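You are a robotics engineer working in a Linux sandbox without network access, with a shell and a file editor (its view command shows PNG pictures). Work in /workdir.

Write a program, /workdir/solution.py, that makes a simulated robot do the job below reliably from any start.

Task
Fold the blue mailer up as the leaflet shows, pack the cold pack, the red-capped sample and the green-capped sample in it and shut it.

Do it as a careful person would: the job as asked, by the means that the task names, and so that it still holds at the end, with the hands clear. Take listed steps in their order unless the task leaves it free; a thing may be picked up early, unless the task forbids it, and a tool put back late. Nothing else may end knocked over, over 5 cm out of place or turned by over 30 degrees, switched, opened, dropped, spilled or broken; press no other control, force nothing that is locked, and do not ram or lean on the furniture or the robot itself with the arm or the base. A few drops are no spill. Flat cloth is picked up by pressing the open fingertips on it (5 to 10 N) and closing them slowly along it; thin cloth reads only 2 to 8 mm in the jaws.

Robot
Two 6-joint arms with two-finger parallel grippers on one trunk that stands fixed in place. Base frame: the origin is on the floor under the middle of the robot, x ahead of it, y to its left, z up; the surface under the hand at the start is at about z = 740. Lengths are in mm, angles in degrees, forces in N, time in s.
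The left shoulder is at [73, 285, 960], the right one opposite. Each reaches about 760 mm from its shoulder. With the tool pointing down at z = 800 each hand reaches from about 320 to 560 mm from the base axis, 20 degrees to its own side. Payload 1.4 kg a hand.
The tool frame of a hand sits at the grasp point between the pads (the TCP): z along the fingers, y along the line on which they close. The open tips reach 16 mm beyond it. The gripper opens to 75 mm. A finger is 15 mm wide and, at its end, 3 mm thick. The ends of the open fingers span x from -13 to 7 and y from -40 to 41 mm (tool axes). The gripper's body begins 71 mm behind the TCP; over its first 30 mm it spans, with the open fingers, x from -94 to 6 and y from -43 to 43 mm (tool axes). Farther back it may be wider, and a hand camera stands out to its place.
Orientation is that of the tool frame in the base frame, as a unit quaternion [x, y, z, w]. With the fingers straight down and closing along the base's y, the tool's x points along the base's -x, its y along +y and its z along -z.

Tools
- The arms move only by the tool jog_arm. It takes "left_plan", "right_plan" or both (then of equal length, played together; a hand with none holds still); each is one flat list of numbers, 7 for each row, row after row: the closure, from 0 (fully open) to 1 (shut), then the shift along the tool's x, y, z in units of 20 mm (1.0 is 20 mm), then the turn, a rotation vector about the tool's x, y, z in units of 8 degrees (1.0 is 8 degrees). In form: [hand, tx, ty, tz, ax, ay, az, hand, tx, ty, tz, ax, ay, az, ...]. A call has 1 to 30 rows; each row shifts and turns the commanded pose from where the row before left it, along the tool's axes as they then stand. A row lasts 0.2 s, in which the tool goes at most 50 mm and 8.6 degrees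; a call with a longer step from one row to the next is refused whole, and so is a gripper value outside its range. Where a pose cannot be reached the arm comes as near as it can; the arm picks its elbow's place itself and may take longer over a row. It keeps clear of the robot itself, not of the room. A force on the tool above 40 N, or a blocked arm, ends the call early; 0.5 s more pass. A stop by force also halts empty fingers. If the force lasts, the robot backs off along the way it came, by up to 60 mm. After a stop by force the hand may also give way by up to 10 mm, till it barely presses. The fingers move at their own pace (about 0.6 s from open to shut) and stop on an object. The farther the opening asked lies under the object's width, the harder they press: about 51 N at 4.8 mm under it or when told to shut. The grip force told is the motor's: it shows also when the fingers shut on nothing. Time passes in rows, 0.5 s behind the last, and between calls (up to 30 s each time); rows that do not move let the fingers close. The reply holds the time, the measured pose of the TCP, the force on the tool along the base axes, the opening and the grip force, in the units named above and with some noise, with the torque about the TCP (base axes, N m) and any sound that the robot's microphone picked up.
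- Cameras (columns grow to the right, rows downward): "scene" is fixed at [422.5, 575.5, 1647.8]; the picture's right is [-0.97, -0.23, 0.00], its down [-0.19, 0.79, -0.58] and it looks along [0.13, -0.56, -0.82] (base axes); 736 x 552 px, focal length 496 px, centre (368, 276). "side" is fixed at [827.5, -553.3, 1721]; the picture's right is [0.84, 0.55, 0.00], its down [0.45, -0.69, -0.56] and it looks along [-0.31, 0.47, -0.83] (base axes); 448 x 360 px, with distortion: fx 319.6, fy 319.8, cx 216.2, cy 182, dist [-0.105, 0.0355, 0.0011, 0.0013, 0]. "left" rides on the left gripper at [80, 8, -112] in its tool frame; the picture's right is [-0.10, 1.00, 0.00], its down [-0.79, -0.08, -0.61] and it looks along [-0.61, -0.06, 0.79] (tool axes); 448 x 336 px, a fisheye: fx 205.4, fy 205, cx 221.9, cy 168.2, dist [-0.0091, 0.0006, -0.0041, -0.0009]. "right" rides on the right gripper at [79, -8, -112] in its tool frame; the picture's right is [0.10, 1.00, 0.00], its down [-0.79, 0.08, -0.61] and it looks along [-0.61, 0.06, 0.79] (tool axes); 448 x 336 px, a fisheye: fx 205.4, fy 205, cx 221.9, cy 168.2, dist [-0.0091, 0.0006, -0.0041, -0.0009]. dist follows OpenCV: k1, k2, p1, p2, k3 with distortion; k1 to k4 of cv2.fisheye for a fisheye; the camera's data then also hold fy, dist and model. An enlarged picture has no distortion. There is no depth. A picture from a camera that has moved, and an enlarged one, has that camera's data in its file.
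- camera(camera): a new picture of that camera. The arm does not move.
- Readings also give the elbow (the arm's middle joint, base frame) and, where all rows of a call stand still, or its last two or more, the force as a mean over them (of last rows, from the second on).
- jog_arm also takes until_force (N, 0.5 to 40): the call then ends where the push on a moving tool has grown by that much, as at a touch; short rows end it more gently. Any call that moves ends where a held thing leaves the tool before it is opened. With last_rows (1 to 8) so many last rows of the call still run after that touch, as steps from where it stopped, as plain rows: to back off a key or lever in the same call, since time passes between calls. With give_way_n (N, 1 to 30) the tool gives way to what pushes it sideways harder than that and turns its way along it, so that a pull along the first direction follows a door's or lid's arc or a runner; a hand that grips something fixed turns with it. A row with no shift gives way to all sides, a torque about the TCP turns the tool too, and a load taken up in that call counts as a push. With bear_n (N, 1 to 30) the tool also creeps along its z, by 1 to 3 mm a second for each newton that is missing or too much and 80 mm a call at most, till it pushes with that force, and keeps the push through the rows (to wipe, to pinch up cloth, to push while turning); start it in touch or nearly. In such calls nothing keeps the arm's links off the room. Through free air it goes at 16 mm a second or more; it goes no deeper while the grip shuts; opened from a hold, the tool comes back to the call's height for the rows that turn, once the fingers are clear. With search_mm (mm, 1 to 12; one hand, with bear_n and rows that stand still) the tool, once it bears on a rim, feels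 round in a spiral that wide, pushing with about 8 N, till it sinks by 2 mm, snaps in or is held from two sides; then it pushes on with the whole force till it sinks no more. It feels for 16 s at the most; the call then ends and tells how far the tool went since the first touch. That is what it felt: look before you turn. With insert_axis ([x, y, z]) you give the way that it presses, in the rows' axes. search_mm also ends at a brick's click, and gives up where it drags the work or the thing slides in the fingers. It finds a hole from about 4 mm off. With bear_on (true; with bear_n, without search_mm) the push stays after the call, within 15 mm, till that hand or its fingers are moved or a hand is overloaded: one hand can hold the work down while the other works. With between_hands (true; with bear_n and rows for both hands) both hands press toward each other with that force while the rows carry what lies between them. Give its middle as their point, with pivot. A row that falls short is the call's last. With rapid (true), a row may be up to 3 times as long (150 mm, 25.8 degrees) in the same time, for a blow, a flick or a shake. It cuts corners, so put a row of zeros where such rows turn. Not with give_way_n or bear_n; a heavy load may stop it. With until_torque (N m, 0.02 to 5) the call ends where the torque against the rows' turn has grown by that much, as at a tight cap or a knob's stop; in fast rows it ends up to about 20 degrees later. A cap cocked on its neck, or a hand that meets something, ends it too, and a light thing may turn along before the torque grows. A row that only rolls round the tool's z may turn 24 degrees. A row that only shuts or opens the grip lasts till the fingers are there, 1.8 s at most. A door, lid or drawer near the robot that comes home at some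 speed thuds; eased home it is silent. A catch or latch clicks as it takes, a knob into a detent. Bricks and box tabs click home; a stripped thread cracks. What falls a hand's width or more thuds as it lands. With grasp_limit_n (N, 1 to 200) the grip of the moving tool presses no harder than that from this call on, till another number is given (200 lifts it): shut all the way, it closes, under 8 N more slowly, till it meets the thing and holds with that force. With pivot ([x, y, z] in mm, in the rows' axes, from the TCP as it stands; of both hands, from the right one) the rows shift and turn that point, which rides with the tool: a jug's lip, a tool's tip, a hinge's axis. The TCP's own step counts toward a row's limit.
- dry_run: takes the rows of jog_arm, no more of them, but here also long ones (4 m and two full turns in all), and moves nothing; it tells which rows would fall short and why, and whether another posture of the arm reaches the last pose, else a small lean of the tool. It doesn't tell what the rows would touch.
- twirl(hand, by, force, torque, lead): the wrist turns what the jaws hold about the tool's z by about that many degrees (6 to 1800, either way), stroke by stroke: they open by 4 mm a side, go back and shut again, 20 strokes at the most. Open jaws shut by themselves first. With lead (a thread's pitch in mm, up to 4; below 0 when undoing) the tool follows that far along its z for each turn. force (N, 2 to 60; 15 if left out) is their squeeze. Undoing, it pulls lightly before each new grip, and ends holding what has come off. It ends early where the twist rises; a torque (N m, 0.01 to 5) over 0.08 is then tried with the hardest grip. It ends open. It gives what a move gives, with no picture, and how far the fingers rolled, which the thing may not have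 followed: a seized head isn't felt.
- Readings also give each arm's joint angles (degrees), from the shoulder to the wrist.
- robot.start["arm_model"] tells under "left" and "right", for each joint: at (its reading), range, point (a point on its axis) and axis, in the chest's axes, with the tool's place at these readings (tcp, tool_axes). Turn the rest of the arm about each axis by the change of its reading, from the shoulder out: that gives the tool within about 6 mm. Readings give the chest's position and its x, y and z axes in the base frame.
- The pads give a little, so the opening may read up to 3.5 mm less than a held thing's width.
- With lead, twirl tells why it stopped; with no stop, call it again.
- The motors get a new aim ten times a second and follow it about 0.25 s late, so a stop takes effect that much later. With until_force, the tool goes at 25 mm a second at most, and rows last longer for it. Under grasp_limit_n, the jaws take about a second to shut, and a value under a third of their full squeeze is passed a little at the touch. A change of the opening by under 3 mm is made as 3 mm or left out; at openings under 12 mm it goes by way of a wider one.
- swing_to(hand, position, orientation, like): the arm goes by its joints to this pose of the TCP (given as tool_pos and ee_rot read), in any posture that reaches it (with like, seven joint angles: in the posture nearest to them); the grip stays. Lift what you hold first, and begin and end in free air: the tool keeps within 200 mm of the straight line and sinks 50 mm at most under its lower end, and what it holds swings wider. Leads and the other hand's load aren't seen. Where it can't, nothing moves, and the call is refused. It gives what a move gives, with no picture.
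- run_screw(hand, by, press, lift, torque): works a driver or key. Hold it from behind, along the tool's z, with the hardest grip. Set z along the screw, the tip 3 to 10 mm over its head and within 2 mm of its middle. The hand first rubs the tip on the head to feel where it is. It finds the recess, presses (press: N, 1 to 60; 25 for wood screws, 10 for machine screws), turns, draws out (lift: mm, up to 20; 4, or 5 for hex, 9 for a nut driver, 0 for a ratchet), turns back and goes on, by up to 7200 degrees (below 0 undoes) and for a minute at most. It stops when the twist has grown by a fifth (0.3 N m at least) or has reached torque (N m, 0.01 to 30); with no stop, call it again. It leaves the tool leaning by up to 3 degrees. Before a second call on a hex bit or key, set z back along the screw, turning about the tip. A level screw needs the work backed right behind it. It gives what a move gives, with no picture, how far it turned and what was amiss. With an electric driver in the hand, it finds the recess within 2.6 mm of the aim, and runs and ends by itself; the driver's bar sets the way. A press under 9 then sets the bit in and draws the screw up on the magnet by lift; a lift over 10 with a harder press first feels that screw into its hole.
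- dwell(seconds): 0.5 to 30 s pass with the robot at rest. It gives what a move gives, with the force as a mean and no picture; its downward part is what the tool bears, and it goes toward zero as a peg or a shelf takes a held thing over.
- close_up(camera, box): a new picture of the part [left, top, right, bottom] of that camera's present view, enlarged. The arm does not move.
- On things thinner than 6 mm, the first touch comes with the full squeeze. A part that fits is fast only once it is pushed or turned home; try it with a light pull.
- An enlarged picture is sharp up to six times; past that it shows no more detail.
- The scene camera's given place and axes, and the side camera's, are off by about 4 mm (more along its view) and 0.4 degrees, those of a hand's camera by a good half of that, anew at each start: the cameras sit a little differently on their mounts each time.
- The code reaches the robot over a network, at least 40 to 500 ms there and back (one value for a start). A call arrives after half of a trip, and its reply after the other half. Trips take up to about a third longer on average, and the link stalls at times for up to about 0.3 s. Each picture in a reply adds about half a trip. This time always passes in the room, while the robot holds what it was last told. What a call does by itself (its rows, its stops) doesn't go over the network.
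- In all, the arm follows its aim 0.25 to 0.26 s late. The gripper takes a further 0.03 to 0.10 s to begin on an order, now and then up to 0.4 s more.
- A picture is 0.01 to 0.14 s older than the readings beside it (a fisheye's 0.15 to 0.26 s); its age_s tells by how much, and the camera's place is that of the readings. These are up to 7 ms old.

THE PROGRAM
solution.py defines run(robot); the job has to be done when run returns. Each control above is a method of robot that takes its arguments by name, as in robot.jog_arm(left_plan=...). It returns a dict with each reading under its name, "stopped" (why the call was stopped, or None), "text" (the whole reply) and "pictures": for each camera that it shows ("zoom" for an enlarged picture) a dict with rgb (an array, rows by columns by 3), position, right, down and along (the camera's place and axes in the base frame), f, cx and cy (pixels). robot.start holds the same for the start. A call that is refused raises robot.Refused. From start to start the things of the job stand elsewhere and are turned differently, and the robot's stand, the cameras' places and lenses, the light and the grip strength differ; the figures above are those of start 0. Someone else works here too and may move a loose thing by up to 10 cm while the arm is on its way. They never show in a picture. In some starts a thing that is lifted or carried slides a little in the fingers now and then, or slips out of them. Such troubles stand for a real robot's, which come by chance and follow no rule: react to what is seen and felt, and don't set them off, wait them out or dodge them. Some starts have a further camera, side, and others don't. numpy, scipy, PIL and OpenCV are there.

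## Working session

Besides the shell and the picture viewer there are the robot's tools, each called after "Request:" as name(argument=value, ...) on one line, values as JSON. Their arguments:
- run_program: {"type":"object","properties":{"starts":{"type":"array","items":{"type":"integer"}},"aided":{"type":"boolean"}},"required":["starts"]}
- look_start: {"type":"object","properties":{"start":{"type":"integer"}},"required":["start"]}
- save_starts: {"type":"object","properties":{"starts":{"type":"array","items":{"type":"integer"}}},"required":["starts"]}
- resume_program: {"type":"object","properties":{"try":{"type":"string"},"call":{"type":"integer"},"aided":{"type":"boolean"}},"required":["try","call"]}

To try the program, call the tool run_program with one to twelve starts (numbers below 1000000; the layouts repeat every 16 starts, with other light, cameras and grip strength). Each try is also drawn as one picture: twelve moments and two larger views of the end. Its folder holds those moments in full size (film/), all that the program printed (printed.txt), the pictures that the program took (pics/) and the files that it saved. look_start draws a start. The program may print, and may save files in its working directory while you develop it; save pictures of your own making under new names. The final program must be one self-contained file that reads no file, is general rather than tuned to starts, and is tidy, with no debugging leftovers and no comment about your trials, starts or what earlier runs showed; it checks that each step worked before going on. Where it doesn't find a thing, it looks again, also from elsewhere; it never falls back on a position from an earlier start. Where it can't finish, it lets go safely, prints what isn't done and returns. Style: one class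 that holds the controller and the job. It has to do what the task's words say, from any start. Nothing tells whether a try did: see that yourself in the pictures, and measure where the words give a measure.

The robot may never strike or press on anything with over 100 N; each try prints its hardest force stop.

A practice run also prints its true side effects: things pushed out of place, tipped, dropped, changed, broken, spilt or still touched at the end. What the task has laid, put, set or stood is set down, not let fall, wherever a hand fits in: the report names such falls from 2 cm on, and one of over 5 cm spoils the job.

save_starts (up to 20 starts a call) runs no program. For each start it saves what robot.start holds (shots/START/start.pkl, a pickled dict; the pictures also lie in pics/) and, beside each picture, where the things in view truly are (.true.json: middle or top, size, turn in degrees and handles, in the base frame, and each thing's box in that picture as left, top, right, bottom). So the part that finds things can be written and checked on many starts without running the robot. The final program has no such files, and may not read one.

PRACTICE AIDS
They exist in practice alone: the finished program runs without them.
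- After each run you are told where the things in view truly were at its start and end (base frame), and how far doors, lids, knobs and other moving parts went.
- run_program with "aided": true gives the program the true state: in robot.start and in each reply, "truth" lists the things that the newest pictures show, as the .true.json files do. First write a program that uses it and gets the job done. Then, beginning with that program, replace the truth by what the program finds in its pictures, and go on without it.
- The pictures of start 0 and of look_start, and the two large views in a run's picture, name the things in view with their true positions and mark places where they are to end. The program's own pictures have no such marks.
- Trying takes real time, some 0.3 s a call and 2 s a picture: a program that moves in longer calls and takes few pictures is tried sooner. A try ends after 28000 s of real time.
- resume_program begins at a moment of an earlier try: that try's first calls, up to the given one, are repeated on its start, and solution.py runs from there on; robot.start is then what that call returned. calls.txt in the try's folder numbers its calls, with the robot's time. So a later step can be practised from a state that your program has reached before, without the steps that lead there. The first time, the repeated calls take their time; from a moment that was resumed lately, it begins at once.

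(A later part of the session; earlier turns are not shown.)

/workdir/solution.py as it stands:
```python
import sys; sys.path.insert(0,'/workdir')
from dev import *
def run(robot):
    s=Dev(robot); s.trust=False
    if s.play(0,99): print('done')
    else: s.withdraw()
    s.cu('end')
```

```bash
cd /workdir && cat src/c_eyes.py
```

```text
    # Seeing the mailer

    def camera_pose(self, hand, tip, axes, errors=None):
        e, (place, frame) = self.errors[hand] if errors is None else errors, self.mount[hand]
        return tip + apply(axes, place + e[12:15]), axes @ turn(e[15:18]) @ frame

    def view(self, hand):
        """A picture from a hand's camera, with its true pose, its blue parts, and the parts that the arms leave free."""
        picture = self.robot.camera(camera=hand)["pictures"][hand]
        eye, frame = self.camera_pose(hand, *self.pose(hand))
        colour = cv2.GaussianBlur(picture["rgb"].astype(np.float32), (0, 0), .6)
        free = np.zeros(colour.shape[:2], np.float32)
        cv2.circle(free, (round(picture["cx"]), round(picture["cy"])), round(picture["f"] * 1.04), 1, -1)
        for arm in HANDS:
            (middles,), radii = self.balls(arm, [Aim(*self.pose(arm), self.opening(arm))], arm != hand)
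            seen = (middles - eye) @ frame
            sizes = picture["f"] * (radii + (4 if arm == hand else 7)) / norm(seen, axis=1)
            for pixel, size in zip(project(picture, seen)[seen[:, 2] > 15], sizes[seen[:, 2] > 15]):
                cv2.circle(free, tuple(pixel.round().astype(int).tolist()), round(size), 0, -1)
        blueness = np.log((colour[..., 2] + 5) / (colour[..., 0] + 5))
        return dict(lens=picture, eye=eye, frame=frame, colour=colour, red=colour[..., 0].copy(), free=free,
                    blue=np.clip((blueness - .12) / .25, 0, 1), slack=1 + norm(self.goal[hand].wrench[:3]) / 4)

    def showing(self, view, folds, slant=0):
        """The rim points that a view should show: which, where on the card, at what pixels, facing which way in the
        picture, and whether as a pale cut edge before other card rather than as the outline against the table."""
        turns, shifts = folded(folds)
        eye, frame = (view["eye"] - self.centre) @ self.axes, self.axes.T @ view["frame"]
        R = turns[RIM_PANEL]
        point, out, normal = apply(R, RIM_POINT) + shifts[RIM_PANEL], apply(R, RIM_OUT), R[..., 2]
        distance, ray = norm(point - eye, axis=1), unit(point - eye)
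        across = unit(np.cross(np.cross(out, normal), ray))
        across *= np.sign(dot(across, out))[:, None]
        lift, step = 1.5 * np.sign(dot(normal, across)), across * (4 * distance / view["lens"]["f"])[:, None]
        corner = point + normal * lift[:, None]
        own, inside, outside = (first_hit(eye, p, turns, shifts) for p in (point - 2 * out, corner - 3 * across - step, corner + step))
        line = np.isfinite(outside)
        shown = (own > 1 - 2.5 / distance) & np.isfinite(inside)
        shown &= np.where(line, RIM_CUT & (dot(out, ray) < -.3), abs(dot(normal, ray)) >= slant)
        lift[line] = 0
        pixel, along, beyond = (project(view["lens"], (point + normal * lift[:, None] + way - eye) @ frame)
                                for way in (0, np.cross(out, normal), across))
        facing = unit((along - pixel)[:, ::-1] * (1, -1))
        facing *= np.sign(dot(facing, beyond - pixel))[:, None]
        shown &= sample(view["free"], pixel[None])[0] > .9
        return RIM_PANEL[shown], (RIM_POINT + UP * lift[:, None])[shown], pixel[shown], facing[shown], line[shown]

    @staticmethod
    def strengths(view, pixel, facing, line, width):
        """How strongly the picture shows each expected rim at offsets across it, and these offsets."""
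        offsets = np.arange(-width - 4, width + 4.1, .5)
        if not len(pixel):
            return np.zeros((0, len(offsets) - 16)), offsets[8:-8]
        strip = pixel[:, None] + offsets[:, None] * facing[:, None]
        red, blue, free = (sample(view[name], strip) for name in ("red", "blue", "free"))

        def moved(values, pixels):
            return values[:, 8 + int(2 * pixels):len(offsets) - 8 + int(2 * pixels)]

        step = (moved(red, .5) - moved(red, -.5)) / (moved(red, 3) + 10) * (1 - moved(blue, 3))
        step *= moved(red, 3) > 1.5 * moved(red, -4)
        ridge = (moved(red, 0) - np.maximum(moved(red, -3), moved(red, 3))) / (moved(red, 0) + 10) * moved(blue, 4) * .6
        return np.where(line[:, None], ridge, step) * moved(blue, -4) * moved(free, 0), offsets[8:-8]

    def support(self, views, folds, width=1.5, slant=0):
        """How many rim points the views bear out, and how many they should show; crowded points count for less."""
        found = expected = 0
        for view in views:
            _, _, pixel, facing, line = self.showing(view, folds, slant)
            strength = self.strengths(view, pixel, facing, line, width)[0].max(1)
            weight = 1 / np.exp(-(norm(pixel[:, None] - pixel, axis=2) / 3) ** 2).sum(1)
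            found, expected = found + weight @ np.clip(strength / .12, 0, 1), expected + weight.sum()
        return found, expected

    def fit(self, views, widths, spread, roam=15):
        """Fit the box's place, the folds named in spread, and each camera's small errors to the rims in the views."""
        names, count = list(spread), 3 + len(spread)
        scale = np.r_[roam, roam, roam / 3, [spread[name] for name in names],
                      *(view["slack"] * vec(1, 1, 1, .25, .25, .25) for view in views)]
        x, start = np.zeros(len(scale)), (self.centre, self.yaw, dict(self.folds), [(v["eye"], v["frame"]) for v in views])

        def assume(values):
            self.centre, self.yaw = start[0] + (*values[:2], 0), start[1] + values[2]
            self.folds = {**start[2], **{name: start[2][name] + values[3 + i] for i, name in enumerate(names)}}
            for view, (eye, frame), error in zip(views, start[3], values[count:].reshape(-1, 6)):
                view["eye"], view["frame"] = eye + error[:3], turn(error[3:]) @ frame

        def misses(values):
            assume(values)
            turns, shifts = folded(self.folds)
            parts = []
            for view, (panel, point, target, facing) in zip(views, matches):
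                place = self.centre + (apply(turns[panel], point) + shifts[panel]) @ self.axes.T
                parts.append(dot(target - project(view["lens"], (place - view["eye"]) @ view["frame"]), facing))
            return np.concatenate(parts)

        for width in widths:
            matches = []
            for view in views:
                panel, point, pixel, facing, line = self.showing(view, self.folds)
                strength, offsets = self.strengths(view, pixel, facing, line, width)
                peak = offsets[np.argmax(strength * (1 - .4 * abs(offsets) / width), 1)]
                weight = np.maximum(strength, 1e-6) ** 2 * (abs(offsets - peak[:, None]) < 1.6)
                target, good = pixel + facing * (weight @ offsets / weight.sum(1))[:, None], strength.max(1) > .07
                matches.append((panel[good], point[good], target[good], facing[good]))
            miss = misses(x)
            slopes = np.array([(miss - misses(x + nudge)) / .02 for nudge in np.eye(len(x)) * .02]).T
            for _ in range(3):
                miss = misses(x)
                weighted = slopes.T / (1 + (miss / (.3 + width / 4)) ** 2) ** 2 / (1 + width / 4)
                x = x + np.linalg.solve(weighted @ slopes + np.diag(scale ** -2.), weighted @ miss - x / scale ** 2)
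            assume(x)

    def search(self, views, reach, turning):
        """Put the box where, within a reach and a turn of where it was, the most of it falls on blue in the views."""
        turns, shifts = folded(self.folds)
        card = (apply(turns[FACE_PANEL], FACE_POINT) + shifts[FACE_PANEL])[::9]
        for reach, turning in ((reach, turning), (reach / 7, turning / 3)):
            steps = np.linspace(-reach, reach, 21)
            centres, best = self.centre + np.array([(x, y, 0) for x in steps for y in steps]), (-np.inf,)
            for yaw in self.yaw + np.linspace(-turning, turning, 9):
                places = centres[:, None] + card @ about(Z, yaw).T
                score = sum(sample((view["blue"] - .6) * view["free"], project(view["lens"], (places - view["eye"]) @ view["frame"]))
                            for view in views).sum(1)
                best = max(best, (score.max(), tuple(centres[score.argmax()]), yaw))
            self.centre, self.yaw = vec(*best[1]), best[2]

    def track(self, views, ranges):
        """Fit the box to views, trying each fold in ranges over its range; tells what share of the rims then agree."""
        def agreement(name, angle):
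            found, expected = self.support(views, {**self.folds, name: angle}, 2)
            return found - .45 * expected - .04 * abs(angle - ranges[name][1])

        self.fit(views, (12, 6, 3), {})
        for widths in ((5, 3), (3, 2)):
            for name, (least, _, most) in ranges.items():
                self.folds[name] = max([self.folds[name], *range(round(least), round(most) + 1, 3)], key=partial(agreement, name))
            self.fit(views, widths, {name: 6 if name in ranges else 2 for name, angle in self.folds.items() if angle or name in ranges})
        found, expected = self.support(views, self.folds, slant=.15)
        return found / (expected + 6)

    def sees(self, ranges):
        """Find the box's place and folds anew with both hands' cameras, searching round about if it is not where it was."""
        views, known, fits = [self.view(hand) for hand in HANDS], (self.centre, self.yaw, self.folds), []
        for reach in (0, 30, 70, 140):
            self.centre, self.yaw, self.folds = *known[:2], dict(known[2])
            if reach:
                self.search(views, reach, reach / 4)
            share = self.track([dict(view) for view in views], ranges)
            fits.append((share - .04 * bool(reach), (self.centre, self.yaw, self.folds)))
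            if share > .72:
                break
        share, (self.centre, self.yaw, self.folds) = max(fits + [(.4, known)], key=itemgetter(0))
        return share > .4

    def look(self, ranges=None, free=None):
        """See the box, if need be in a second look, for which a free hand goes elsewhere."""
        if not self.sees(ranges or {}):
            if free:
                self.park(free, LOOKOUT)
            if not self.sees(ranges or {}):
                raise RuntimeError("the mailer does not look as it should")

    def inspect(self, hand, ranges):
        """Take a hand away and look at the folds that it worked on, each given as least, expected and most."""
        self.folds.update({name: expected for name, (_, expected, _) in ranges.items()})
        self.park(hand)
        self.look(ranges, hand)

    def approach(self, hands, make):
        """Take hands to aims that depend on the box's place, and follow the box if it has been moved meanwhile."""
        for _ in range(4):
            centre = self.centre
            for hand in hands:
                self.travel(hand, make(hand))
            if not self.sees({}):
                self.inspect(hands[0], {})
            elif norm(self.centre - centre) < 8:
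                return
        raise RuntimeError("the mailer does not stay in its place")

    def take(self, hands, make, gap, grip=30):
        """Pinch card at aims that depend on the box's place, coming along the fingers; after a miss, look and try again."""
        def opened(hand, back=0):
            tip, axes, _, _ = make(hand)
            return Aim(tip - axes[:, 2] * back, axes, gap)

        for _ in range(3):
            self.approach(hands, lambda hand: self.eased(hand, opened(hand, 45)))
            self.move(70, {hand: [opened(hand)] for hand in hands})
            if self.pinch({hand: make(hand) for hand in hands}, grip):
                return
            for hand in hands:
                self.let_go(hand, gap)
        raise RuntimeError("the fingers miss the card")

    def calibrate(self):
        """Find the flat blank, and learn each arm's errors and friction from views of it in many postures."""
        self.search([self.view(hand) for hand in HANDS], 220, 24)
        for hand in sorted(HANDS, key=lambda hand: -abs(self.goal[hand].tip[1])):
            self.park(hand)
        views, lags = {hand: [] for hand in HANDS}, {hand: [] for hand in HANDS}
        for hand in HANDS:
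            side = SIDE[hand]
            for x, y, z, rise, roll, pitch in POSTURES:
                def posture(more):
                    return [self.at((x + more, y * side, z), side_tool(side, rise, roll, pitch + more / 2), 75)]

                aim, = posture(self.easiest(hand, posture, range(0, 80, 16)))
                if self.room(hand, aim) < 5:
                    continue
                self.travel(hand, aim)
                lags[hand].append((self.slip[hand], inverse(hand, *self.command[hand])[0] - self.angles(hand)))
                view = {**self.view(hand), "slack": 20}
                self.fit([view], (30, 30, 22, 14, 8, 4, 3, 3)[3 * (len(views[hand]) > 3):], {}, roam=.01)
                found, expected = self.support([view], self.folds)
                if found > max(40, .55 * expected):
                    views[hand].append((self.angles(hand), self.slip[hand], (view["eye"] - self.centre) @ self.axes,
                                        self.axes.T @ view["frame"]))
                    if len(views[hand]) in (1, 4):
                        self.learn_errors(views)
            self.park(hand)
            if len(views[hand]) < 7 or self.learn_errors(views) > 2.5:
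                self.errors = {hand: USUAL_ERRORS.copy() for hand in HANDS}
                return
            slips, lag = map(np.array, zip(*lags[hand]))
            for joint, usual in enumerate(USUAL_FRICTION):
                terms = np.r_[np.c_[slips[:, joint], np.ones(len(slips))], np.eye(2)]
                self.friction[hand][joint], self.droop[hand][joint] = np.linalg.lstsq(terms, np.r_[lag[:, joint], usual, 0], rcond=None)[0]
        self.calibrated = True

    def learn_errors(self, views):
        """Fit both arms' errors and the blank's place to the cameras' poses as seen from the blank."""
        data = {hand: tuple(map(np.array, zip(*found))) for hand, found in views.items() if found}

        def misses(x):
            axes, parts = about(Z, x[2]), [(x[3:].reshape(2, -1) - USUAL_ERRORS) / ERROR_SPREAD]
            for hand, errors in zip(HANDS, x[3:].reshape(2, -1)):
                if hand in data:
                    q, slip, eyes, frames = data[hand]
                    eye, frame = self.camera_pose(hand, *self.model(hand, q, slip, errors), errors)
                    swing = turn_of(axes @ frames @ frame.transpose(0, 2, 1))
                    shift = eyes @ axes.T + (*x[:2], TABLE) - eye + np.cross(np.radians(swing), frame[..., 2] * 150)
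                    parts += [shift / .6, swing / .15]
            return np.concatenate([part.ravel() for part in parts])

        x = least_squares(misses, np.r_[self.centre[:2], self.yaw, *self.errors.values()], loss="soft_l1", f_scale=2,
                          x_scale=np.r_[5, 5, 1, ERROR_SPREAD, ERROR_SPREAD], ftol=1e-5, max_nfev=40).x
        self.centre, self.yaw, self.errors = vec(*x[:2], TABLE), x[2], dict(zip(HANDS, x[3:].reshape(2, -1)))
        for hand in HANDS:
            self.goal[hand] = Aim(*self.model(hand, self.wanted[hand], np.zeros(6)), self.goal[hand].gap)
        return np.sqrt(np.mean(misses(x)[2 * len(USUAL_ERRORS):] ** 2))
```

```bash
cd /workdir && cat dev.py; cat full.sh go.sh
```

```text
import pickle,sys,traceback,time,os
from mailer import *
from PIL import Image
np.set_printoptions(precision=1,suppress=True,linewidth=200)
TN={'front':'front wall','back':'back wall','lid':'lid','tuck':'tuck flap'}; SH={'front':'F','back':'B','lid':'lid','tuck':'tuck'}
for _s,_n in((1,'left'),(-1,'right')):
    for a,b,c in(('front ear','front ear','fe'),('back ear','back ear','be'),('wing','lid wing','w'),('outer','outer wall','o'),('top','wall top','t'),('inner','inner wall','i')): TN[a,_s]=_n+' '+b; SH[a,_s]=_n[0]+c
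def f(v,n=0): return '['+' '.join(f'{x:.{n}f}' for x in v)+']'
def where(k=2):
    w=[x.name for x in traceback.extract_stack() if x.filename.endswith('mailer.py') and x.name not in('until','go','braced','move','run','<lambda>','inspect','look')]
    return '/'.join(w[-k:])
class Spy:
    def __init__(s,robot,dev): s._r,s._d=robot,dev; s.Refused=robot.Refused; s.start=robot.start
    def __getattr__(s,name):
        def call(**k):
            r=getattr(s._r,name)(**k); s._d.calls+=1; s._d.heard(r); return r
        return call
class Dev(Mailer):
    trust=False
    def __init__(s,robot,load=None):
        s.log=open('log.txt','w'); s.calls=0; s.true={}; s.seen={}; s.tf=dict.fromkeys(TN,0.); s.shown=dict(s.tf); s.gauge=(0,0j); s.t=0; s.n=0; s.cams=dict(robot.start.get('pictures',{}))
        if load:
            s.__dict__.update(pickle.load(open(load,'rb'))); s.robot=Spy(robot,s)
        else: s.heard(robot.start); super().__init__(Spy(robot,s))
    def save(s,name):
        pickle.dump({k:v for k,v in s.__dict__.items() if k not in('robot','log','n','trust')},open(name+'.pkl','wb')); s.p('saved',name,s.calls)
    def p(s,*a): print(f'{s.t:.0f}',*a,file=s.log,flush=True)
    def heard(s,r):
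        s.t=r.get('time_s',s.t)
        if r.get('truth'):
            s.seen={x['name']:x for x in r['truth']}; s.true.update(s.seen)
            s.tf.update({k:s.seen['blue mailer '+n]['now'] for k,n in TN.items() if 'blue mailer '+n in s.seen})
        for l in r.get('text','').split('\n'):
            if r is not getattr(s,'_start',None) and re.search('stopped|heard|reach|refus',l): s.p('>>',l[:220])
    def true_box(s):
        t=s.seen; m=s.true['blue mailer']; P=[(0,0)]; Q=[m['centre'][:2]]
        for k,p in (('front wall',(-61.5,0)),('back wall',(61.5,0)),('left outer wall',(0,98.3)),('right outer wall',(0,-98.3))):
            if 'blue mailer '+k in t: P.append(p); Q.append(t['blue mailer '+k]['pivot'][:2])
        P,Q=np.array(P)@(1,1j),np.array(Q)@(1,1j); w=((Q-Q.mean())*(P-P.mean()).conj()).sum()+3000*np.exp(1j*np.radians(m['yaw']+90)); w/=abs(w); c=Q.mean()-w*P.mean()
        return s.mine((c.real,c.imag),np.degrees(np.angle(w)))
    def mine(s,c,yaw):
        z=complex(*c[:2])*np.exp(1j*np.radians(s.gauge[0]))+s.gauge[1]; return vec(z.real,z.imag,TABLE),yaw+s.gauge[0]
    def changes(s):
        o=''
        for k,v in s.tf.items():
            if abs(v-s.shown[k])>1.5: o+=f' {SH[k]}={v:.0f}'; s.shown[k]=v
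        m=s.true.get('blue mailer')
        if m:
            b=(*m['centre'],m['yaw']+90,m['tilt'])
            if abs(np.subtract(b,s.shown.get('b',0))).max()>1.5: o+=' box'+f(b); s.shown['b']=b
        for k in SIZES:
            m=s.true.get(k)
            if m:
                b=(*m['centre'],m['yaw'],m['tilt'])
                if abs(np.subtract(b,s.shown.get(k,0))).max()>2.5: o+=' '+k[:3]+f(b); s.shown[k]=b
        return o
    def move(s,speed,paths,grip=None,stops=3):
        super().move(speed,paths,grip,stops); o=where()
        for h in paths:
            p=s.pose(h)[0]; o+=f" {h[0]}{f((p-s.centre)@s.axes)} e{f((p-s.goal[h].tip)@s.axes)} g{s.opening(h):.0f}"
            if norm(s.goal[h].wrench[:3])>.3: o+=' F'+f(s.goal[h].wrench[:3]@s.axes)
            if norm(s.goal[h].wrench[:3])>17: o+=' N'+f(s.now[h+'_force'])
        s.p(o+s.changes())
    def wait(s,t):
        super().wait(t); s.p('wait',t,f([s.opening(h) for h in HANDS],1)+s.changes())
    def learn_errors(s,views):
        r=super().learn_errors(views); s.p('cal',[len(v) for v in views.values()],f'{r:.2f}',s.centre,f'{s.yaw:.1f}'); return r
    def calibrate(s):
        super().calibrate()
        if s.seen:
            s.gauge=(0,0j); c,y=s.true_box(); s.gauge=(s.yaw-y,complex(*s.centre[:2])-complex(*c[:2])*np.exp(1j*np.radians(s.yaw-y))); s.p('gauge',s.centre-c,f'{s.yaw-y:.1f}')
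        for h in HANDS: s.p(h,f(s.errors[h],1),f(s.friction[h],2),f(s.droop[h],2))
    def small(s,v): return dict(lens=v['lens'],eye=v['eye'],frame=v['frame'],slack=v['slack'],free=(v['free']>.5))
    def track(s,views,ranges):
        if not s.shares: s.rec['views']=[s.small(v) for v in views]
        s.shares.append(super().track(views,ranges)); return s.shares[-1]
    def sees(s,ranges):
        s.shares=[]; rec=s.rec=dict(ranges=ranges,prior=(s.centre,s.yaw,dict(s.folds)),where=where(3),t=s.t); err=None
        ok=super().sees(ranges)
        rec['got']=(s.centre,s.yaw,dict(s.folds)); o=f"LOOK {where(3)} {f(s.shares,2)} "; s.rec=None
        if s.seen:
            c,y=s.true_box(); fresh=[k for k,n in TN.items() if 'blue mailer '+n in s.seen]; rec['truth']=(c,y,dict(s.tf),fresh,s.true['blue mailer'])
            o+=f"d{f((s.centre-c)[:2],1)} {s.yaw-y:.1f} "+' '.join(f"{SH[k]} {s.folds[k]:.0f}/{s.tf[k]:.0f}{'' if k in fresh else '?'}" for k in TN if k in ranges or (k in fresh and abs(s.folds[k]-s.tf[k])>5))
            if s.trust: s.centre,s.yaw=c,y; s.folds.update({k:s.tf[k] for k in fresh})
        else: o+=f"{f(s.centre[:2])} {s.yaw:.1f} "+' '.join(f"{SH[k]} {s.folds[k]:.0f}" for k in ranges)
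        s.p(o); s.n+=1; pickle.dump(rec,open(f'look{s.calls:03d}.pkl','wb'))
        return ok
    def match(s,view,name,middle,reach,boxed=False):
        sc,c,yaw=r=super().match(view,name,middle,reach,boxed); o=f'MATCH {where(2)} {name[:3]} {sc:.2f} {f(c[:2])} {yaw}'
        if name in s.seen:
            tc,ty=s.mine(s.seen[name]['centre'],s.seen[name]['yaw']); k=180 if name==PACK else 360; o+=f" d{f((c-tc)[:2])} {(yaw-ty+k/2)%k-k/2:.0f}"
        s.p(o); pickle.dump(dict(view=s.small(view),args=(name,middle,reach),got=r,truth=s.seen.get(name) and (tc,ty)),open(f'match{s.calls:03d}.pkl','wb')); return r
    def cu(s,n,P=(0,0,30),w=200,c='scene'):
        if c not in s.cams: return
        cam=s.cams[c]; P=s.centre+s.axes@vec(*P); seen=np.array([cam[k] for k in('right','down','along')])@(P-cam['position']); u,v=project(cam,seen); w=w*cam['f']/seen[2]; H,W=cam['rgb'].shape[:2]
        r=s.robot.close_up(camera=c,box=[max(0,int(u-w)),max(0,int(v-w*.75)),min(W,int(u+w)),min(H,int(v+w*.75))])
        s.n+=1; Image.fromarray(r['pictures']['zoom']['rgb']).save(f'v{s.n:02d}_{n}.png')
    def play(s,first=0,last=99):
        for k,(name,step) in enumerate(s.steps()):
            if not first<=k<=last: continue
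            try: s.p('====',k,name); step(); s.save(f's{k+1}')
            except Exception as e:
                s.p('FAIL',k,repr(e),[(x.name,x.lineno) for x in traceback.extract_tb(e.__traceback__)][1:]); print('FAIL',k,e); s.cu('fail'); return False
        return True
#!/bin/bash
cat > /workdir/solution.py <<X
import sys; sys.path.insert(0,'/workdir')
from dev import *
def run(robot):
    s=Dev(robot); s.trust=${1:-False}
    if s.play(0,${2:-99}): print('done')
    else: s.withdraw()
    s.cu('end')
X
#!/bin/bash
# go.sh RUN STEP [last] [trust] -> writes solution.py resuming from saved state
r=$(ls -d /workdir/runs/$1*/); cat > /workdir/solution.py <<X
import sys; sys.path.insert(0,'/workdir')
from dev import *
def run(robot):
    s=Dev(robot,'${r}s$2.pkl'); s.trust=${4:-True}
    s.play($2,${3:-99})
X
grep "saved s$2 " $r/log.txt; tail -1 $r/calls.txt
```

```bash
cd /workdir && cat src/d_fold.py
```

```text
    # Folding the tray

    @staticmethod
    def until(done, act, failure, tries=3):
        """Act until a check passes, a few times at the most."""
        for _ in range(tries):
            if not done():
                act()
        if not done():
            raise RuntimeError(failure)

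    def pressing(self, hand, x, y, force, rise=70, roll=0):
        """Aims that bring shut fingertips down on flat card: above it, touching, and pressing; y is toward the hand."""
        def aims(pitch):
            R = side_tool(SIDE[hand], rise, roll, pitch)
            place = vec(x, y * SIDE[hand], 3 + extent(R, UP))
            return self.at(place + 14 * UP, R), self.at(place, R), self.at(place, R, force=-force * UP)

        return aims(self.easiest(hand, aims, range(0, 48, 8)))

    def hold(self, hand, *spot):
        """Hold the box down with one hand, leaving the other one free."""
        if norm(self.goal[hand].tip - self.pressing(hand, *spot)[1].tip) > 6:
            self.park(OTHER[hand])
            self.approach([hand], lambda _: self.pressing(hand, *spot)[0])
            self.go(hand, 30, *self.pressing(hand, *spot))

    def slide(self):
        """Draw the flat blank to where both hands reach all of it, as far as the things beside it leave room."""
        self.look(free=HANDS[0])
        blank, (x, y) = RIM_POINT[RIM_CUT], self.centre[:2]
        things = np.concatenate([centre + footprint(name) @ about(Z, yaw).T for name, (centre, yaw) in self.things.items()])

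        def cost(place):
            ways = [place * t + self.centre * (1 - t) + blank @ about(Z, self.yaw * (1 - t)).T for t in (1, .5)]
            squeeze = max(0, 14 - cKDTree(things).query(np.concatenate(ways))[0].min())
            return abs(abs(place[:2]) - WORK_PLACE) @ (3, 1) + 20 * squeeze + .3 * abs(place[1] - y)

        place = min((vec(x + dx, y + dy, TABLE) for dx in range(-46, 67, 7) for dy in range(-60, 61, 10)), key=cost)

        def draw():
            self.approach(HANDS, lambda hand: self.pressing(hand, 0, 135, 8)[0])
            down = {hand: self.pressing(hand, 0, 135, 8)[1:] for hand in HANDS}
            self.move(30, down)
            self.centre, self.yaw = place, 0.0
            paths = {}
            for hand in HANDS:
                start, end = down[hand][1], self.pressing(hand, 0, 135, 8)[2]
                pull = start.wrench + np.r_[4 * unit(end.tip - start.tip), 0, 0, 0]
                paths[hand] = start._replace(wrench=pull), end._replace(wrench=pull), end
            self.move(40, paths)
            self.park(HANDS[0])
            self.inspect(HANDS[1], {})

        self.until(lambda: norm(self.centre - place) < 14 and abs(self.yaw) < 3.5, draw, "the blank does not slide")
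        self.near, self.far = HANDS[::1 if self.centre[1] > 0 else -1]

    def hook(self, hand, hinge, way, length, stiffness, rest, angles, tilts=(30, 8), leans=range(0, 40, 8), grab=2):
        """Aims for one open finger at a flap's free edge: by distance and height from its crease, and by fold angle."""
        hinge, way = vec(*hinge, 0), vec(*way, 0)
        camera = -AHEAD if way[1] else LEFT * SIDE[hand]

        def spot(out, up, push=0, lift=0, gap=55, tilt=tilts[1]):
            R = turn(np.cross(UP, camera) * lean) @ tool(-UP * cos(tilt) - way * sin(tilt), camera)
            return self.at(hinge + way * out + UP * (up + 5.75 * abs(R[2, 0]) + .3), R, gap, UP * lift - way * push,
                           finger=np.sign(R[:, 1] @ way))

        def under(angle, load=1, gap=None, out=0):
            c, s, tilt = cos(angle), sin(angle), np.interp(angle, (35, 82), tilts)
            push, slant = load * np.interp(angle, (0, 40, 80), (grab, grab * .75, 0)), max(angle, 90 - tilt)
            lift, depth = load * crease(stiffness, angle, rest) / (length - np.interp(angle, (80, 95), (0, 13))), min(16, length * s)
            return spot(length * c + 1.5 * s - depth * cos(slant) + out, length * s + 1.5 - 1.5 * c - depth * sin(slant),
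                        push * c + lift * s, lift * c - push * s, np.interp(angle, (60, 90), (55, 32)) if gap is None else gap, tilt)

        for lean in leans:
            if self.room(hand, spot(length + 10, 90), *map(under, angles)) > 12:
                break
        return spot, under

    def pry(self, hand, hinge, length, stiffness, now, top, first=45):
        """Stand up a flap at the hand's side: bend it off the table by friction on its edge, then get under it."""
        way = LEFT * SIDE[hand]
        spot, under = self.hook(hand, hinge, way[:2], length, stiffness, 0, (10, 45, 90, top))
        self.travel(hand, spot(length + 10, 14))
        if now < 14:
            self.go(hand, 30, spot(length + 6, 0), spot(length + 6, 0, 0, -3))
            self.braced(hand, 20, spot(length, 0, 4, -3), spot(length, 0, 8, -3))
            radius = length + (self.pose(hand)[0] - self.goal[hand].tip) @ self.axes @ way

            def arc(angle, push=7):
                return spot(radius * cos(angle), radius * sin(angle), push * cos(.65 * angle), -push * sin(.65 * angle))

            self.braced(hand, 35, *map(arc, range(0, first + 1, 5)))
            self.braced(hand, 60, arc(first, 0), spot(length + 8, length * .7), spot(length + 10, 10, tilt=30))
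        self.braced(hand, 30, spot(length + 8, 0, tilt=30), spot(length + 8, 0, 0, -2, tilt=30), spot(length - 7, 0, 2, -2, tilt=30))
        self.braced(hand, 35, *map(under, range(12, 83, 7)))
        return under

    def overfold(self, hand, under, way, start, top):
        """Push a flap far past upright and hold it there, so that it springs back to upright."""
        self.braced(hand, 40, *map(under, [*np.arange(start, top, 6), top]))
        self.press_to(hand, under(top), UP * cos(top) - way * sin(top))
        self.wait(6)
        self.braced(hand, 60, *(under(angle, max(0, (angle - 88) / (top - 88)), 32) for angle in np.linspace(top, 72, 10)))

    def start_front(self):
        """Bend the front wall off the table by the near ear."""
        hand, side = self.near, SIDE[self.near]
        ear = "front ear", side

        def on_ear(pitch, angle, gap=0, load=1):
            Q, shift = lie(ear, {"front": angle, ear: 82})
            normal, place, along = Q[:, 2] * -side, shift + Q @ vec(-98, 143 * side, 0), vec(sin(pitch - angle), 0, -cos(pitch - angle))
            along -= normal * (along @ normal)
            R, arm = tool(along, np.cross(normal, along)), (place - (-61.5, 0, 1.5)) * (1, 0, 1)
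            return self.at(place + R[:, 2] * 6, R, gap, load * np.cross(LEFT, arm) / (arm @ arm) * (15 + angle))

        self.hold(self.far, -40, 45, 18)
        self.pry(hand, (-82, 95 * side), 57.4, .93, self.folds[ear], 82)
        holding = partial(on_ear, self.easiest(hand, lambda pitch: (on_ear(pitch, 0), on_ear(pitch, 45)), range(24, 2, -2)))
        self.go(hand, 40, holding(0, 30, 0))
        if self.pinch({hand: holding(0, 0, 0)}, 20):
            self.go(hand, 30, *map(holding, range(0, 46, 3)))
            self.wait(3)
            self.go(hand, 40, holding(35), holding(25, 0, 0))
        self.let_go(hand, 30)
        self.inspect(hand, {"front": (0, 23, 42), ear: (0, 47, 75)})

    def flatten_ear(self):
        """Press the near front ear back, since a bent ear would jam the wall."""
        hand, ear = self.near, ("front ear", SIDE[self.near])

        def on_ear(angle, clear=0):
            Q, shift = lie(ear, {"front": self.folds["front"], ear: angle})
            return self.at(shift + Q @ vec(-95, 140 * SIDE[hand], 1.5 + clear) + 1.5 * UP, DOWN, 0, Q[:, 2] * (0 if clear else -.6))

        start = self.folds[ear]
        self.travel(hand, on_ear(start, 14))
        self.go(hand, 50, *map(on_ear, np.linspace(start, -4, 6)))
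        self.wait(8)
        self.go(hand, 60, on_ear(25, 14))
        self.inspect(hand, {"front": (0, 17, 35), ear: (-6, 11, 45)})

    def push_front(self, hand, top):
        """Push the front wall from outside: far over, to crease it, or just upright, where its crease then holds it."""
        now, creased = self.folds["front"], top < 100
        _, under = self.hook(hand, (-61.5, -24 * SIDE[hand]), (-1, 0), 73, 3 if creased else 8.5, 76 if creased else now,
                             (now, 90, top), (4, 2), (30,), 0 if creased else 2.5)
        self.travel(hand, under(now - 8 * creased, 0, out=12))
        if creased:
            self.go(hand, 40, *map(under, (70, 80, top, 80, 70)))
        else:
            self.overfold(hand, under, -AHEAD, now, top)
        ears = {("front ear", side): (-15, -3, 15) for side in (1, -1) if not creased}
        self.inspect(hand, {"front": (12, 84, 100), **ears})

    def raise_front(self):
        def push():
            self.hold(self.far, 20, 84, 15, 58, 10)
            self.push_front(self.near, 147)

        self.until(lambda: self.folds["front"] > 12, self.start_front, "the front wall does not come off the table", 4)
        self.until(lambda: self.folds["front ear", SIDE[self.near]] < 18, self.flatten_ear, "the front ear stays bent")
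        self.until(lambda: self.folds["front"] > 74, push, "the front wall does not stay up")

    def fold_front_ear(self, hand):
        ear, side = ("front ear", SIDE[hand]), SIDE[hand]
        R = side_tool(side, 90, roll=40, pitch=8)

        def on_ear(angle, clear=0):
            Q, shift = lie(ear, {"front": self.folds["front"], ear: angle})
            push = 0 if clear else np.interp(angle, (0, 90, 170), (.12, .8, 1.35))
            return self.at(shift + Q @ vec(-99.5, 139 * side, -1.5 - clear - extent(R, Q[:, 2])), R, 0, Q[:, 2] * push)

        def push():
            self.hold(OTHER[hand], 10, 70, 15, 62, 5)
            self.travel(hand, on_ear(self.folds[ear], 16))
            self.go(hand, 50, *map(on_ear, np.linspace(self.folds[ear], 160, 20)))
            self.press_to(hand, on_ear(160), self.axes.T @ unit(on_ear(160).wrench[:3]))
            self.wait(6)
            self.go(hand, 60, *(on_ear(angle, 2) for angle in np.linspace(160, 70, 10)))
            self.inspect(hand, {"front": (58, 70, 94), ear: (0, 90, 112)})

        self.until(lambda: self.folds[ear] > 80, push, "a front ear does not stay folded")

    def fold_back_ear(self, hand):
        ear, side = ("back ear", SIDE[hand]), SIDE[hand]

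        def flip():
            self.hold(OTHER[hand], 78, 58, 15, 77)
            self.overfold(hand, self.pry(hand, (84, 95 * side), 57.4, .93, self.folds[ear], 155), LEFT * side, 82, 155)
            self.inspect(hand, {ear: (0, 91, 112)})

        self.until(lambda: self.folds[ear] > 76, flip, "a back ear does not stay folded", 4)

    def raise_side(self, hand):
        """Take a side strip by its end and crease the outer wall, so that the strip stands off the table."""
        side = SIDE[hand]
        outer, top, inner = (("outer", side), ("top", side), ("inner", side))

        def lift():
            self.hold(OTHER[hand], 0, 10, 16, 82)
            end = self.pry(hand, (0, 175 * side), 75, 2.5, self.folds[top] + self.folds[inner], 82, 55)(82, 1, 0)
            pitch = np.degrees(np.arcsin(self.axes[:, 0] @ end.axes[:, 2]))

            def on_end(angle, rise, load=1):
                Q, shift = lie(inner, {outer: angle, top: (rise - angle) / 2, inner: (rise - angle) / 2})
                return self.at(shift + Q @ vec(0, 235 * side, 0), side_tool(side, rise, pitch=pitch), 0,
                               vec(0, -side * sin(angle), cos(angle)) * load * crease(5, angle) / 73)

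            if self.pinch({hand: end}):
                self.go(hand, 50, *(on_end(angle, np.interp(angle, (0, 45, 85), (82, 68, 78))) for angle in range(15, 86, 5)))
                self.wait(2)
                self.go(hand, 60, on_end(65, 66, .5), on_end(46, 58, 0))
            self.let_go(hand, 30)
            self.inspect(hand, {outer: (0, 41, 60), inner: (-10, 13, 50)})

        self.until(lambda: self.folds[outer] > 25, lift, "a side wall does not come off the table", 4)

    def fold_ears(self):
        self.fold_front_ear(self.near)
        self.fold_front_ear(self.far)
        self.fold_back_ear(self.far)
        self.fold_back_ear(self.near)

    def raise_sides(self):
        def nudge():
            self.hold(self.near, 20, 58, 12, 73)
            self.push_front(self.far, 90)

        self.raise_side(self.far)
        self.until(lambda: self.folds["front"] > 80, nudge, "the front wall leans outward")
        self.raise_side(self.near)

    def take_back_ear(self, hand, up, deep, pitches):
        """Pinch a back ear at a height up the back wall and a depth from it."""
        def aims(pitch):
            Q, shift = lie("back", self.folds)
            R, place = side_tool(SIDE[hand], 90, pitch=pitch), shift + Q @ vec(61.5 + up, 95 * SIDE[hand], deep)
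            return self.at(place, R), self.at(place - R[:, 2] * 45, R)

        self.take([hand], lambda _: aims(self.easiest(hand, aims, pitches))[0], 44, 200)

    def bearing(self, hand, angle, by=0, load=1):
        """The aim of a hand on a back ear, turned on with the wall, that holds the wall at an angle and the floor down."""
        hinge, Q, weight = self.centre + self.axes @ vec(61.5, 60 * SIDE[hand], 1.5), turn(-self.axes[:, 1] * by), -5 * UP
        tip = hinge + Q @ (self.goal[hand].tip - hinge)
        torque = np.cross(hinge - tip, weight) - self.axes[:, 1] * crease(8, angle)
        return Aim(tip, Q @ self.goal[hand].axes, 0, load * np.r_[weight, torque])

    def raise_back(self):
        """Raise the back wall by its ears, hand over hand; the near hand goes on holding it."""
        def turn_to(angle):
            now = self.folds["back"]
            self.go(self.near, 40, *(self.bearing(self.near, a, a - now) for a in np.linspace(now, angle, 9)))
            self.folds["back"] = angle
            self.look({"back": (angle - 24, angle, angle + 9), "lid": (-15, -3, 9)}, self.far)

        def pass_to(hand, *grip):
            angle, other = self.folds["back"], OTHER[hand]
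            self.take_back_ear(hand, *grip)
            self.move(40, {hand: [self.bearing(hand, angle)], other: [self.bearing(other, angle, load=0)]})
            self.let_go(other, 44)

        self.park(self.far)
        self.take_back_ear(self.near, 40, 32, (4, 8, 12))
        turn_to(50)
        pass_to(self.far, 38, 36, (16, 22, 28, 34))
        pass_to(self.near, 52, 28, (10, 14))
        self.park(self.far)
        self.until(lambda: 86 < self.folds["back"] < 91, lambda: turn_to(88), "the back wall does not stand upright", 5)

    def roll(self, hand):
        """Roll a side strip over the ears with one finger while the other backs it, and press its tabs into the slots."""
        side = SIDE[hand]
        outer, top, inner = (("outer", side), ("top", side), ("inner", side))
        start, bent, upright = self.folds[outer], self.folds[top] + self.folds[inner], side_tool(side, 90, pitch=35)

        def on_inner(angle, curl, radius, clear=0):
            Q, shift = lie(inner, {outer: angle, top: curl / 2, inner: curl / 2})
            place = shift + Q @ vec(10, (178 + radius) * side, -2.5 - clear)
            tilt = np.interp(angle + curl, (60, 110, 180, 225, 270), (50, 48, 28, 15, 0))
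            gap = np.clip((100.3 - side * place[1]) / cos(tilt) + max(0, 90 - curl) / 2, 0, 68) if angle >= 90 else 30
            force = Q[:, 2] * ((crease(5, angle, start - 8) + 40) / (radius + 73) if curl <= 30 else 170 / (radius + 6.7 * cos(curl / 2)))
            force[1] = -side * max(-side * force[1], 2) if curl > 70 else force[1]
            return self.at(place, about(X, -side * tilt) @ upright, gap, force * (clear == 0), finger=-side)

        def astride(height, gap, press=0):
            return self.at((10, (100.3 - max(gap, 11) / 2) * side, height), upright, gap, -press * UP,
                           np.cross(upright @ (6, 0, -80), -press * UP))

        def latch():
            """Bring the tabs over the slots, and press with a gap that just lets the inner wall slide."""
            for gap in (26, 14):
                self.go(hand, 30, astride(10, gap), grip=200)
            for snug, press in ((9.6, 26), (9.1, 31), (10.1, 31)):
                for gap, force in ((14, 8), (snug, 8), (snug, press), (14, press), (snug - 1, press), (14, press)):
                    if "click" not in self.sounds:
                        self.go(hand, 30, astride(14, gap, force))
                        self.wait(2.5 if force == press else .5)
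            self.go(hand, 30, astride(14, 14, 26), astride(14, 14, 31))
            self.wait(2)
            self.go(hand, 30, astride(14, 14))

        self.travel(hand, on_inner(start, bent, 40, 14))
        self.braced(hand, 50, *(on_inner(a, np.interp(a, (start, 90), (bent, 30)), 40) for a in np.linspace(start, 90, 8)))
        self.braced(hand, 30, *between(on_inner, (90, 30, 40), (90, 90, 48), (90, 136, 52), (90, 150, 62)))
        self.go(hand, 30, astride(10, 40))
        self.sounds = ""
        self.folds.update({outer: 90, top: 90, inner: 90})
        self.until(lambda: "click" in self.sounds, latch, "an inner wall does not click into its slots", 4)

    def roll_sides(self):
        self.roll(self.far)
        self.go(self.far, 30, self.shifted(self.far, gap=0), grip=25)
        self.let_go(self.near, 44)
        self.inspect(self.near, {"back": (78, 87, 93)})
        self.roll(self.near)
        for hand in HANDS:
            self.let_go(hand, 30, 110)
        self.park(self.far)
        self.inspect(self.near, {"back": (84, 89, 93), "front": (84, 89, 93)})
```

```bash
cd /workdir && cat src/e_pack.py
```

```text
    # Packing

    @staticmethod
    def match(view, name, middle, reach, boxed=False):
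        """How well a view shows a thing's shape, colour and lettering within a reach of a place, and the thing's middle
        and yaw there. The view is mapped at three heights, since the thing's outline holds at all of them."""
        steps = np.arange(-reach - 60, reach + 61, 2.)
        grid = np.concatenate(np.stack(np.broadcast_arrays(steps, steps[:, None], vec(5, 11, 17)[:, None, None]), -1)) + middle
        pixels = project(view["lens"], (grid - view["eye"]) @ view["frame"])
        free, light = sample(view["free"], pixels), np.log(sample(view["colour"], pixels) + 5)
        bare = (free > .9) & (sample(view["blue"], pixels) < .1)
        if bare.sum() < 1500:
            return 0, middle, 0
        red, green, blue = (light - np.median(light[bare], 0)).transpose(2, 0, 1)
        card = np.float32((blue - red > .5) & (blue - green > .15) & (red < -.3))
        usable = free * (1 - cv2.morphologyEx(card, cv2.MORPH_OPEN, np.ones((4, 4) if name == PACK else (1, 1))))
        odd = np.min(np.split(np.clip(np.maximum(blue - red, abs(green - red) * 1.3) / .2, boxed, 1) * usable, 3), 0)
        ink = {PACK: blue - (red + green) / 2 - .2, RED: red - green - .08, GREEN: green - np.maximum(red, blue - .2) - .08}[name]
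        ink = np.min(np.split(np.clip(ink / .2, 0, 1) * usable, 3)[2 if name == PACK else 1:], 0)
        top = np.split((red + green) / 2, 3)[2]
        dark = np.minimum(cv2.morphologyEx(top, cv2.MORPH_BLACKHAT, np.ones((7, 7) if name == PACK else (5, 5))), .6) * np.split(free, 3)[2]

        def placed(yaw):
            shape, mark, label, letters = stencils(name, yaw)
            outline, colour, mean, square, words = (np.maximum(cv2.matchTemplate(image, weights, cv2.TM_CCORR), 0) for image, weights in (
                (odd, shape), (ink, mark), (dark, label), (dark ** 2, label), (dark, letters)))
            colour, legible = np.sqrt(np.minimum(colour / .55, 1)), words ** 2 / (square - mean ** 2 + .001)
            scores = np.sqrt(.6 * outline * colour + legible * (1 if name == PACK else colour))
            _, score, _, (column, row) = cv2.minMaxLoc(scores)
            return score, vec(middle[0] + steps[column + 30], middle[1] + steps[row + 30], middle[2]), yaw

        yaw = max(map(placed, range(0, 360, 6)), key=itemgetter(0))[2]
        return max(map(placed, range(yaw - 5, yaw + 6)), key=itemgetter(0))

    def find(self, name):
        """Look for a thing on the table: where it was last seen, else beside the mailer, from several places."""
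        hand = CARRIER[name]
        spots = [self.centre + self.axes @ vec(x, y * SIDE[hand], 0) for x, y in ((20, 370), (-20, 230), (150, 330), (40, 480), (-60, 330))]
        for spot in ([self.things[name][0]] if name in self.things else []) + spots:
            viewpoint = self.eased(hand, Aim(spot + (25, 0, 140), DOWN, 75))
            if self.room(hand, viewpoint) > 2:
                self.travel(hand, viewpoint)
                score, *place = self.match(self.view(hand), name, spot, 170)
                if score > SEEN:
                    self.things[name] = place
                    return
        raise RuntimeError(f"the {name} is not found")

    def survey(self):
        self.until(lambda: self.calibrated, self.calibrate, "the cameras do not agree on the flat mailer")
        for name in SIZES:
            self.find(name)

    def draw_in(self, name):
        """Press shut fingertips on a thing that lies beyond grasping, and draw it toward the middle of the arm's reach."""
        hand, (centre, yaw) = CARRIER[name], self.things[name]
        way = unit(vec(400, 340 * SIDE[hand], TABLE) - centre)
        top, pull = centre + UP * (SIZES[name][2] + 3), np.r_[2.5 * way - 6 * UP, 0, 0, 0]
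        axes = self.eased(hand, Aim(top, DOWN)).axes
        self.travel(hand, Aim(top + 20 * UP, axes))
        self.go(hand, 40, Aim(top, axes), Aim(top, axes, 0, pull), Aim(top + 80 * way, axes, 0, pull))
        self.lift_off(hand, 30)
        self.things[name] = centre + 80 * way, yaw

    def pick(self, name):
        """Take a thing by its long sides, after a last look from just above it. Where the trunk is in the way of the
        carrying posture, the thing is only turned on the spot."""
        hand, width = CARRIER[name], SIZES[name][1]

        def grasp(way, height, gap=0):
            Q = about(Z, way[0])
            return Aim(self.things[name][0] + Q @ GRIP + UP * height, Q @ about(Y, -way[1]) @ DOWN, gap)

        def best_way():
            ways = [(self.things[name][1] + more, pitch) for more in (0, 180) for pitch in (CARRY_PITCH, 0, -12, -24)]
            rooms = [self.room(hand, grasp(way, 0), grasp(way, 50)) for way in ways]
            return max(zip(ways, rooms), key=lambda pair: (pair[1] > 4 and pair[0][1] == CARRY_PITCH, pair[1]))[0]

        self.find(name)
        for lean, height in ((0, 50), (0, 80), (-12, 60), (0, 50)):
            heading, pitch = best_way()
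            self.travel(hand, self.eased(hand, grasp((heading, min(pitch, lean)), height, 75)))
            known = self.things[name][0]
            score, *place = self.match(self.view(hand), name, known, 110)
            if score > SEEN:
                self.things[name] = place
                if norm(place[0] - known) < 12:
                    break
        else:
            return
        way, gap = best_way(), min(75, width + 20)
        across = max((90, 270), key=lambda heading: self.room(hand, grasp((heading, way[1]), 0), grasp((heading, CARRY_PITCH), 0)))
        ways = [way] if way[1] == CARRY_PITCH else [way, (across, way[1]), (across, CARRY_PITCH)]
        if self.room(hand, *(grasp(way, height) for way in ways for height in (0, 36))) < 2:
            return self.draw_in(name)
        self.travel(hand, grasp(way, 30, gap), 100)
        self.go(hand, 40, grasp(way, 0, gap))
        self.go(hand, 40, grasp(way, 0), grip=20)
        self.wait(.6)
        if abs(self.opening(hand) - width) < 6 and way[1] == CARRY_PITCH:
            self.load = hand, grasp(way, 36), grasp(way, 0)
            return self.go(hand, 80, grasp(way, 36))
        if abs(self.opening(hand) - width) < 6:
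            self.go(hand, 60, grasp(way, 3), *self.leg(hand, grasp(way, 3), grasp(ways[1], 3)), grasp(ways[1], 0))
        self.let_go(hand, gap)

    def put(self, name, y, tilt):
        """Carry the held thing low to the box, over its wall and down onto its floor, and let go of it there."""
        hand, width = CARRIER[name], SIZES[name][1]

        def holding(y, height, lean=0, gap=0):
            Q = about(X, lean)
            return self.at(vec(3, y, 3 + height + width / 2 * abs(Q[2, 1])) + Q @ GRIP, Q @ about(Y, -CARRY_PITCH) @ DOWN, gap)

        beside, over = 165 * SIDE[hand], y * .65
        self.go(hand, 120, *self.leg(hand, self.goal[hand], holding(beside, 36)))
        self.look(free=OTHER[hand])
        for speed, aims in ((120, [holding(beside, 92)]), (120, [holding(over, 92)]), (80, [holding(over, 26)]),
                            (40, [holding(y, 20, tilt), holding(y, 0, tilt)])):
            if abs(self.opening(hand) - width) > 6:
                self.load = None
                return
            self.go(hand, speed, *aims)
        gap = self.opening(hand) + 5
        self.go(hand, 40, holding(y, 0, tilt, gap))
        self.wait(.5)
        self.load = None
        self.go(hand, 60, holding(y - tilt * .3, 20, tilt, gap))
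        self.go(hand, 150, holding(over, 50, 0, gap), holding(over, 100, 0, gap))

    def in_box(self, name):
        """Where across the box a thing lies in it; None if neither of two views from above shows it there."""
        hand, side = CARRIER[name], SIDE[CARRIER[name]]
        for place, rise in (((-15, 100 * side, 120), 70), ((-25, 50 * side, 130), 85)):
            self.travel(hand, self.eased(hand, self.at(place, side_tool(side, rise, 60))))
            score, centre, _ = self.match(self.view(hand), name, self.centre + 3 * UP, 70, True)
            x, y, _ = (centre - self.centre) @ self.axes
            if score > SEEN and abs(x) < 40 and abs(y) < 70:
                return y

    def pack(self):
        """Lay the three things side by side, the outer ones first."""
        def stow(name):
            self.inspect(OTHER[CARRIER[name]], {})
            self.pick(name)
            if self.load:
                y = {PACK: 54, RED: -57}.get(name) or (self.packed[PACK] - 26 + self.packed[RED] + 23) / 2
                self.put(name, y, {PACK: 12, RED: -12, GREEN: 0}[name])
                self.packed[name] = self.in_box(name)

        for name in SIZES:
            self.until(lambda: self.packed.get(name) is not None, partial(stow, name), f"the {name} does not get into the box", 7)
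        self.park(HANDS[0])
        self.inspect(HANDS[1], {"lid": (-9, 0, 9)})
```

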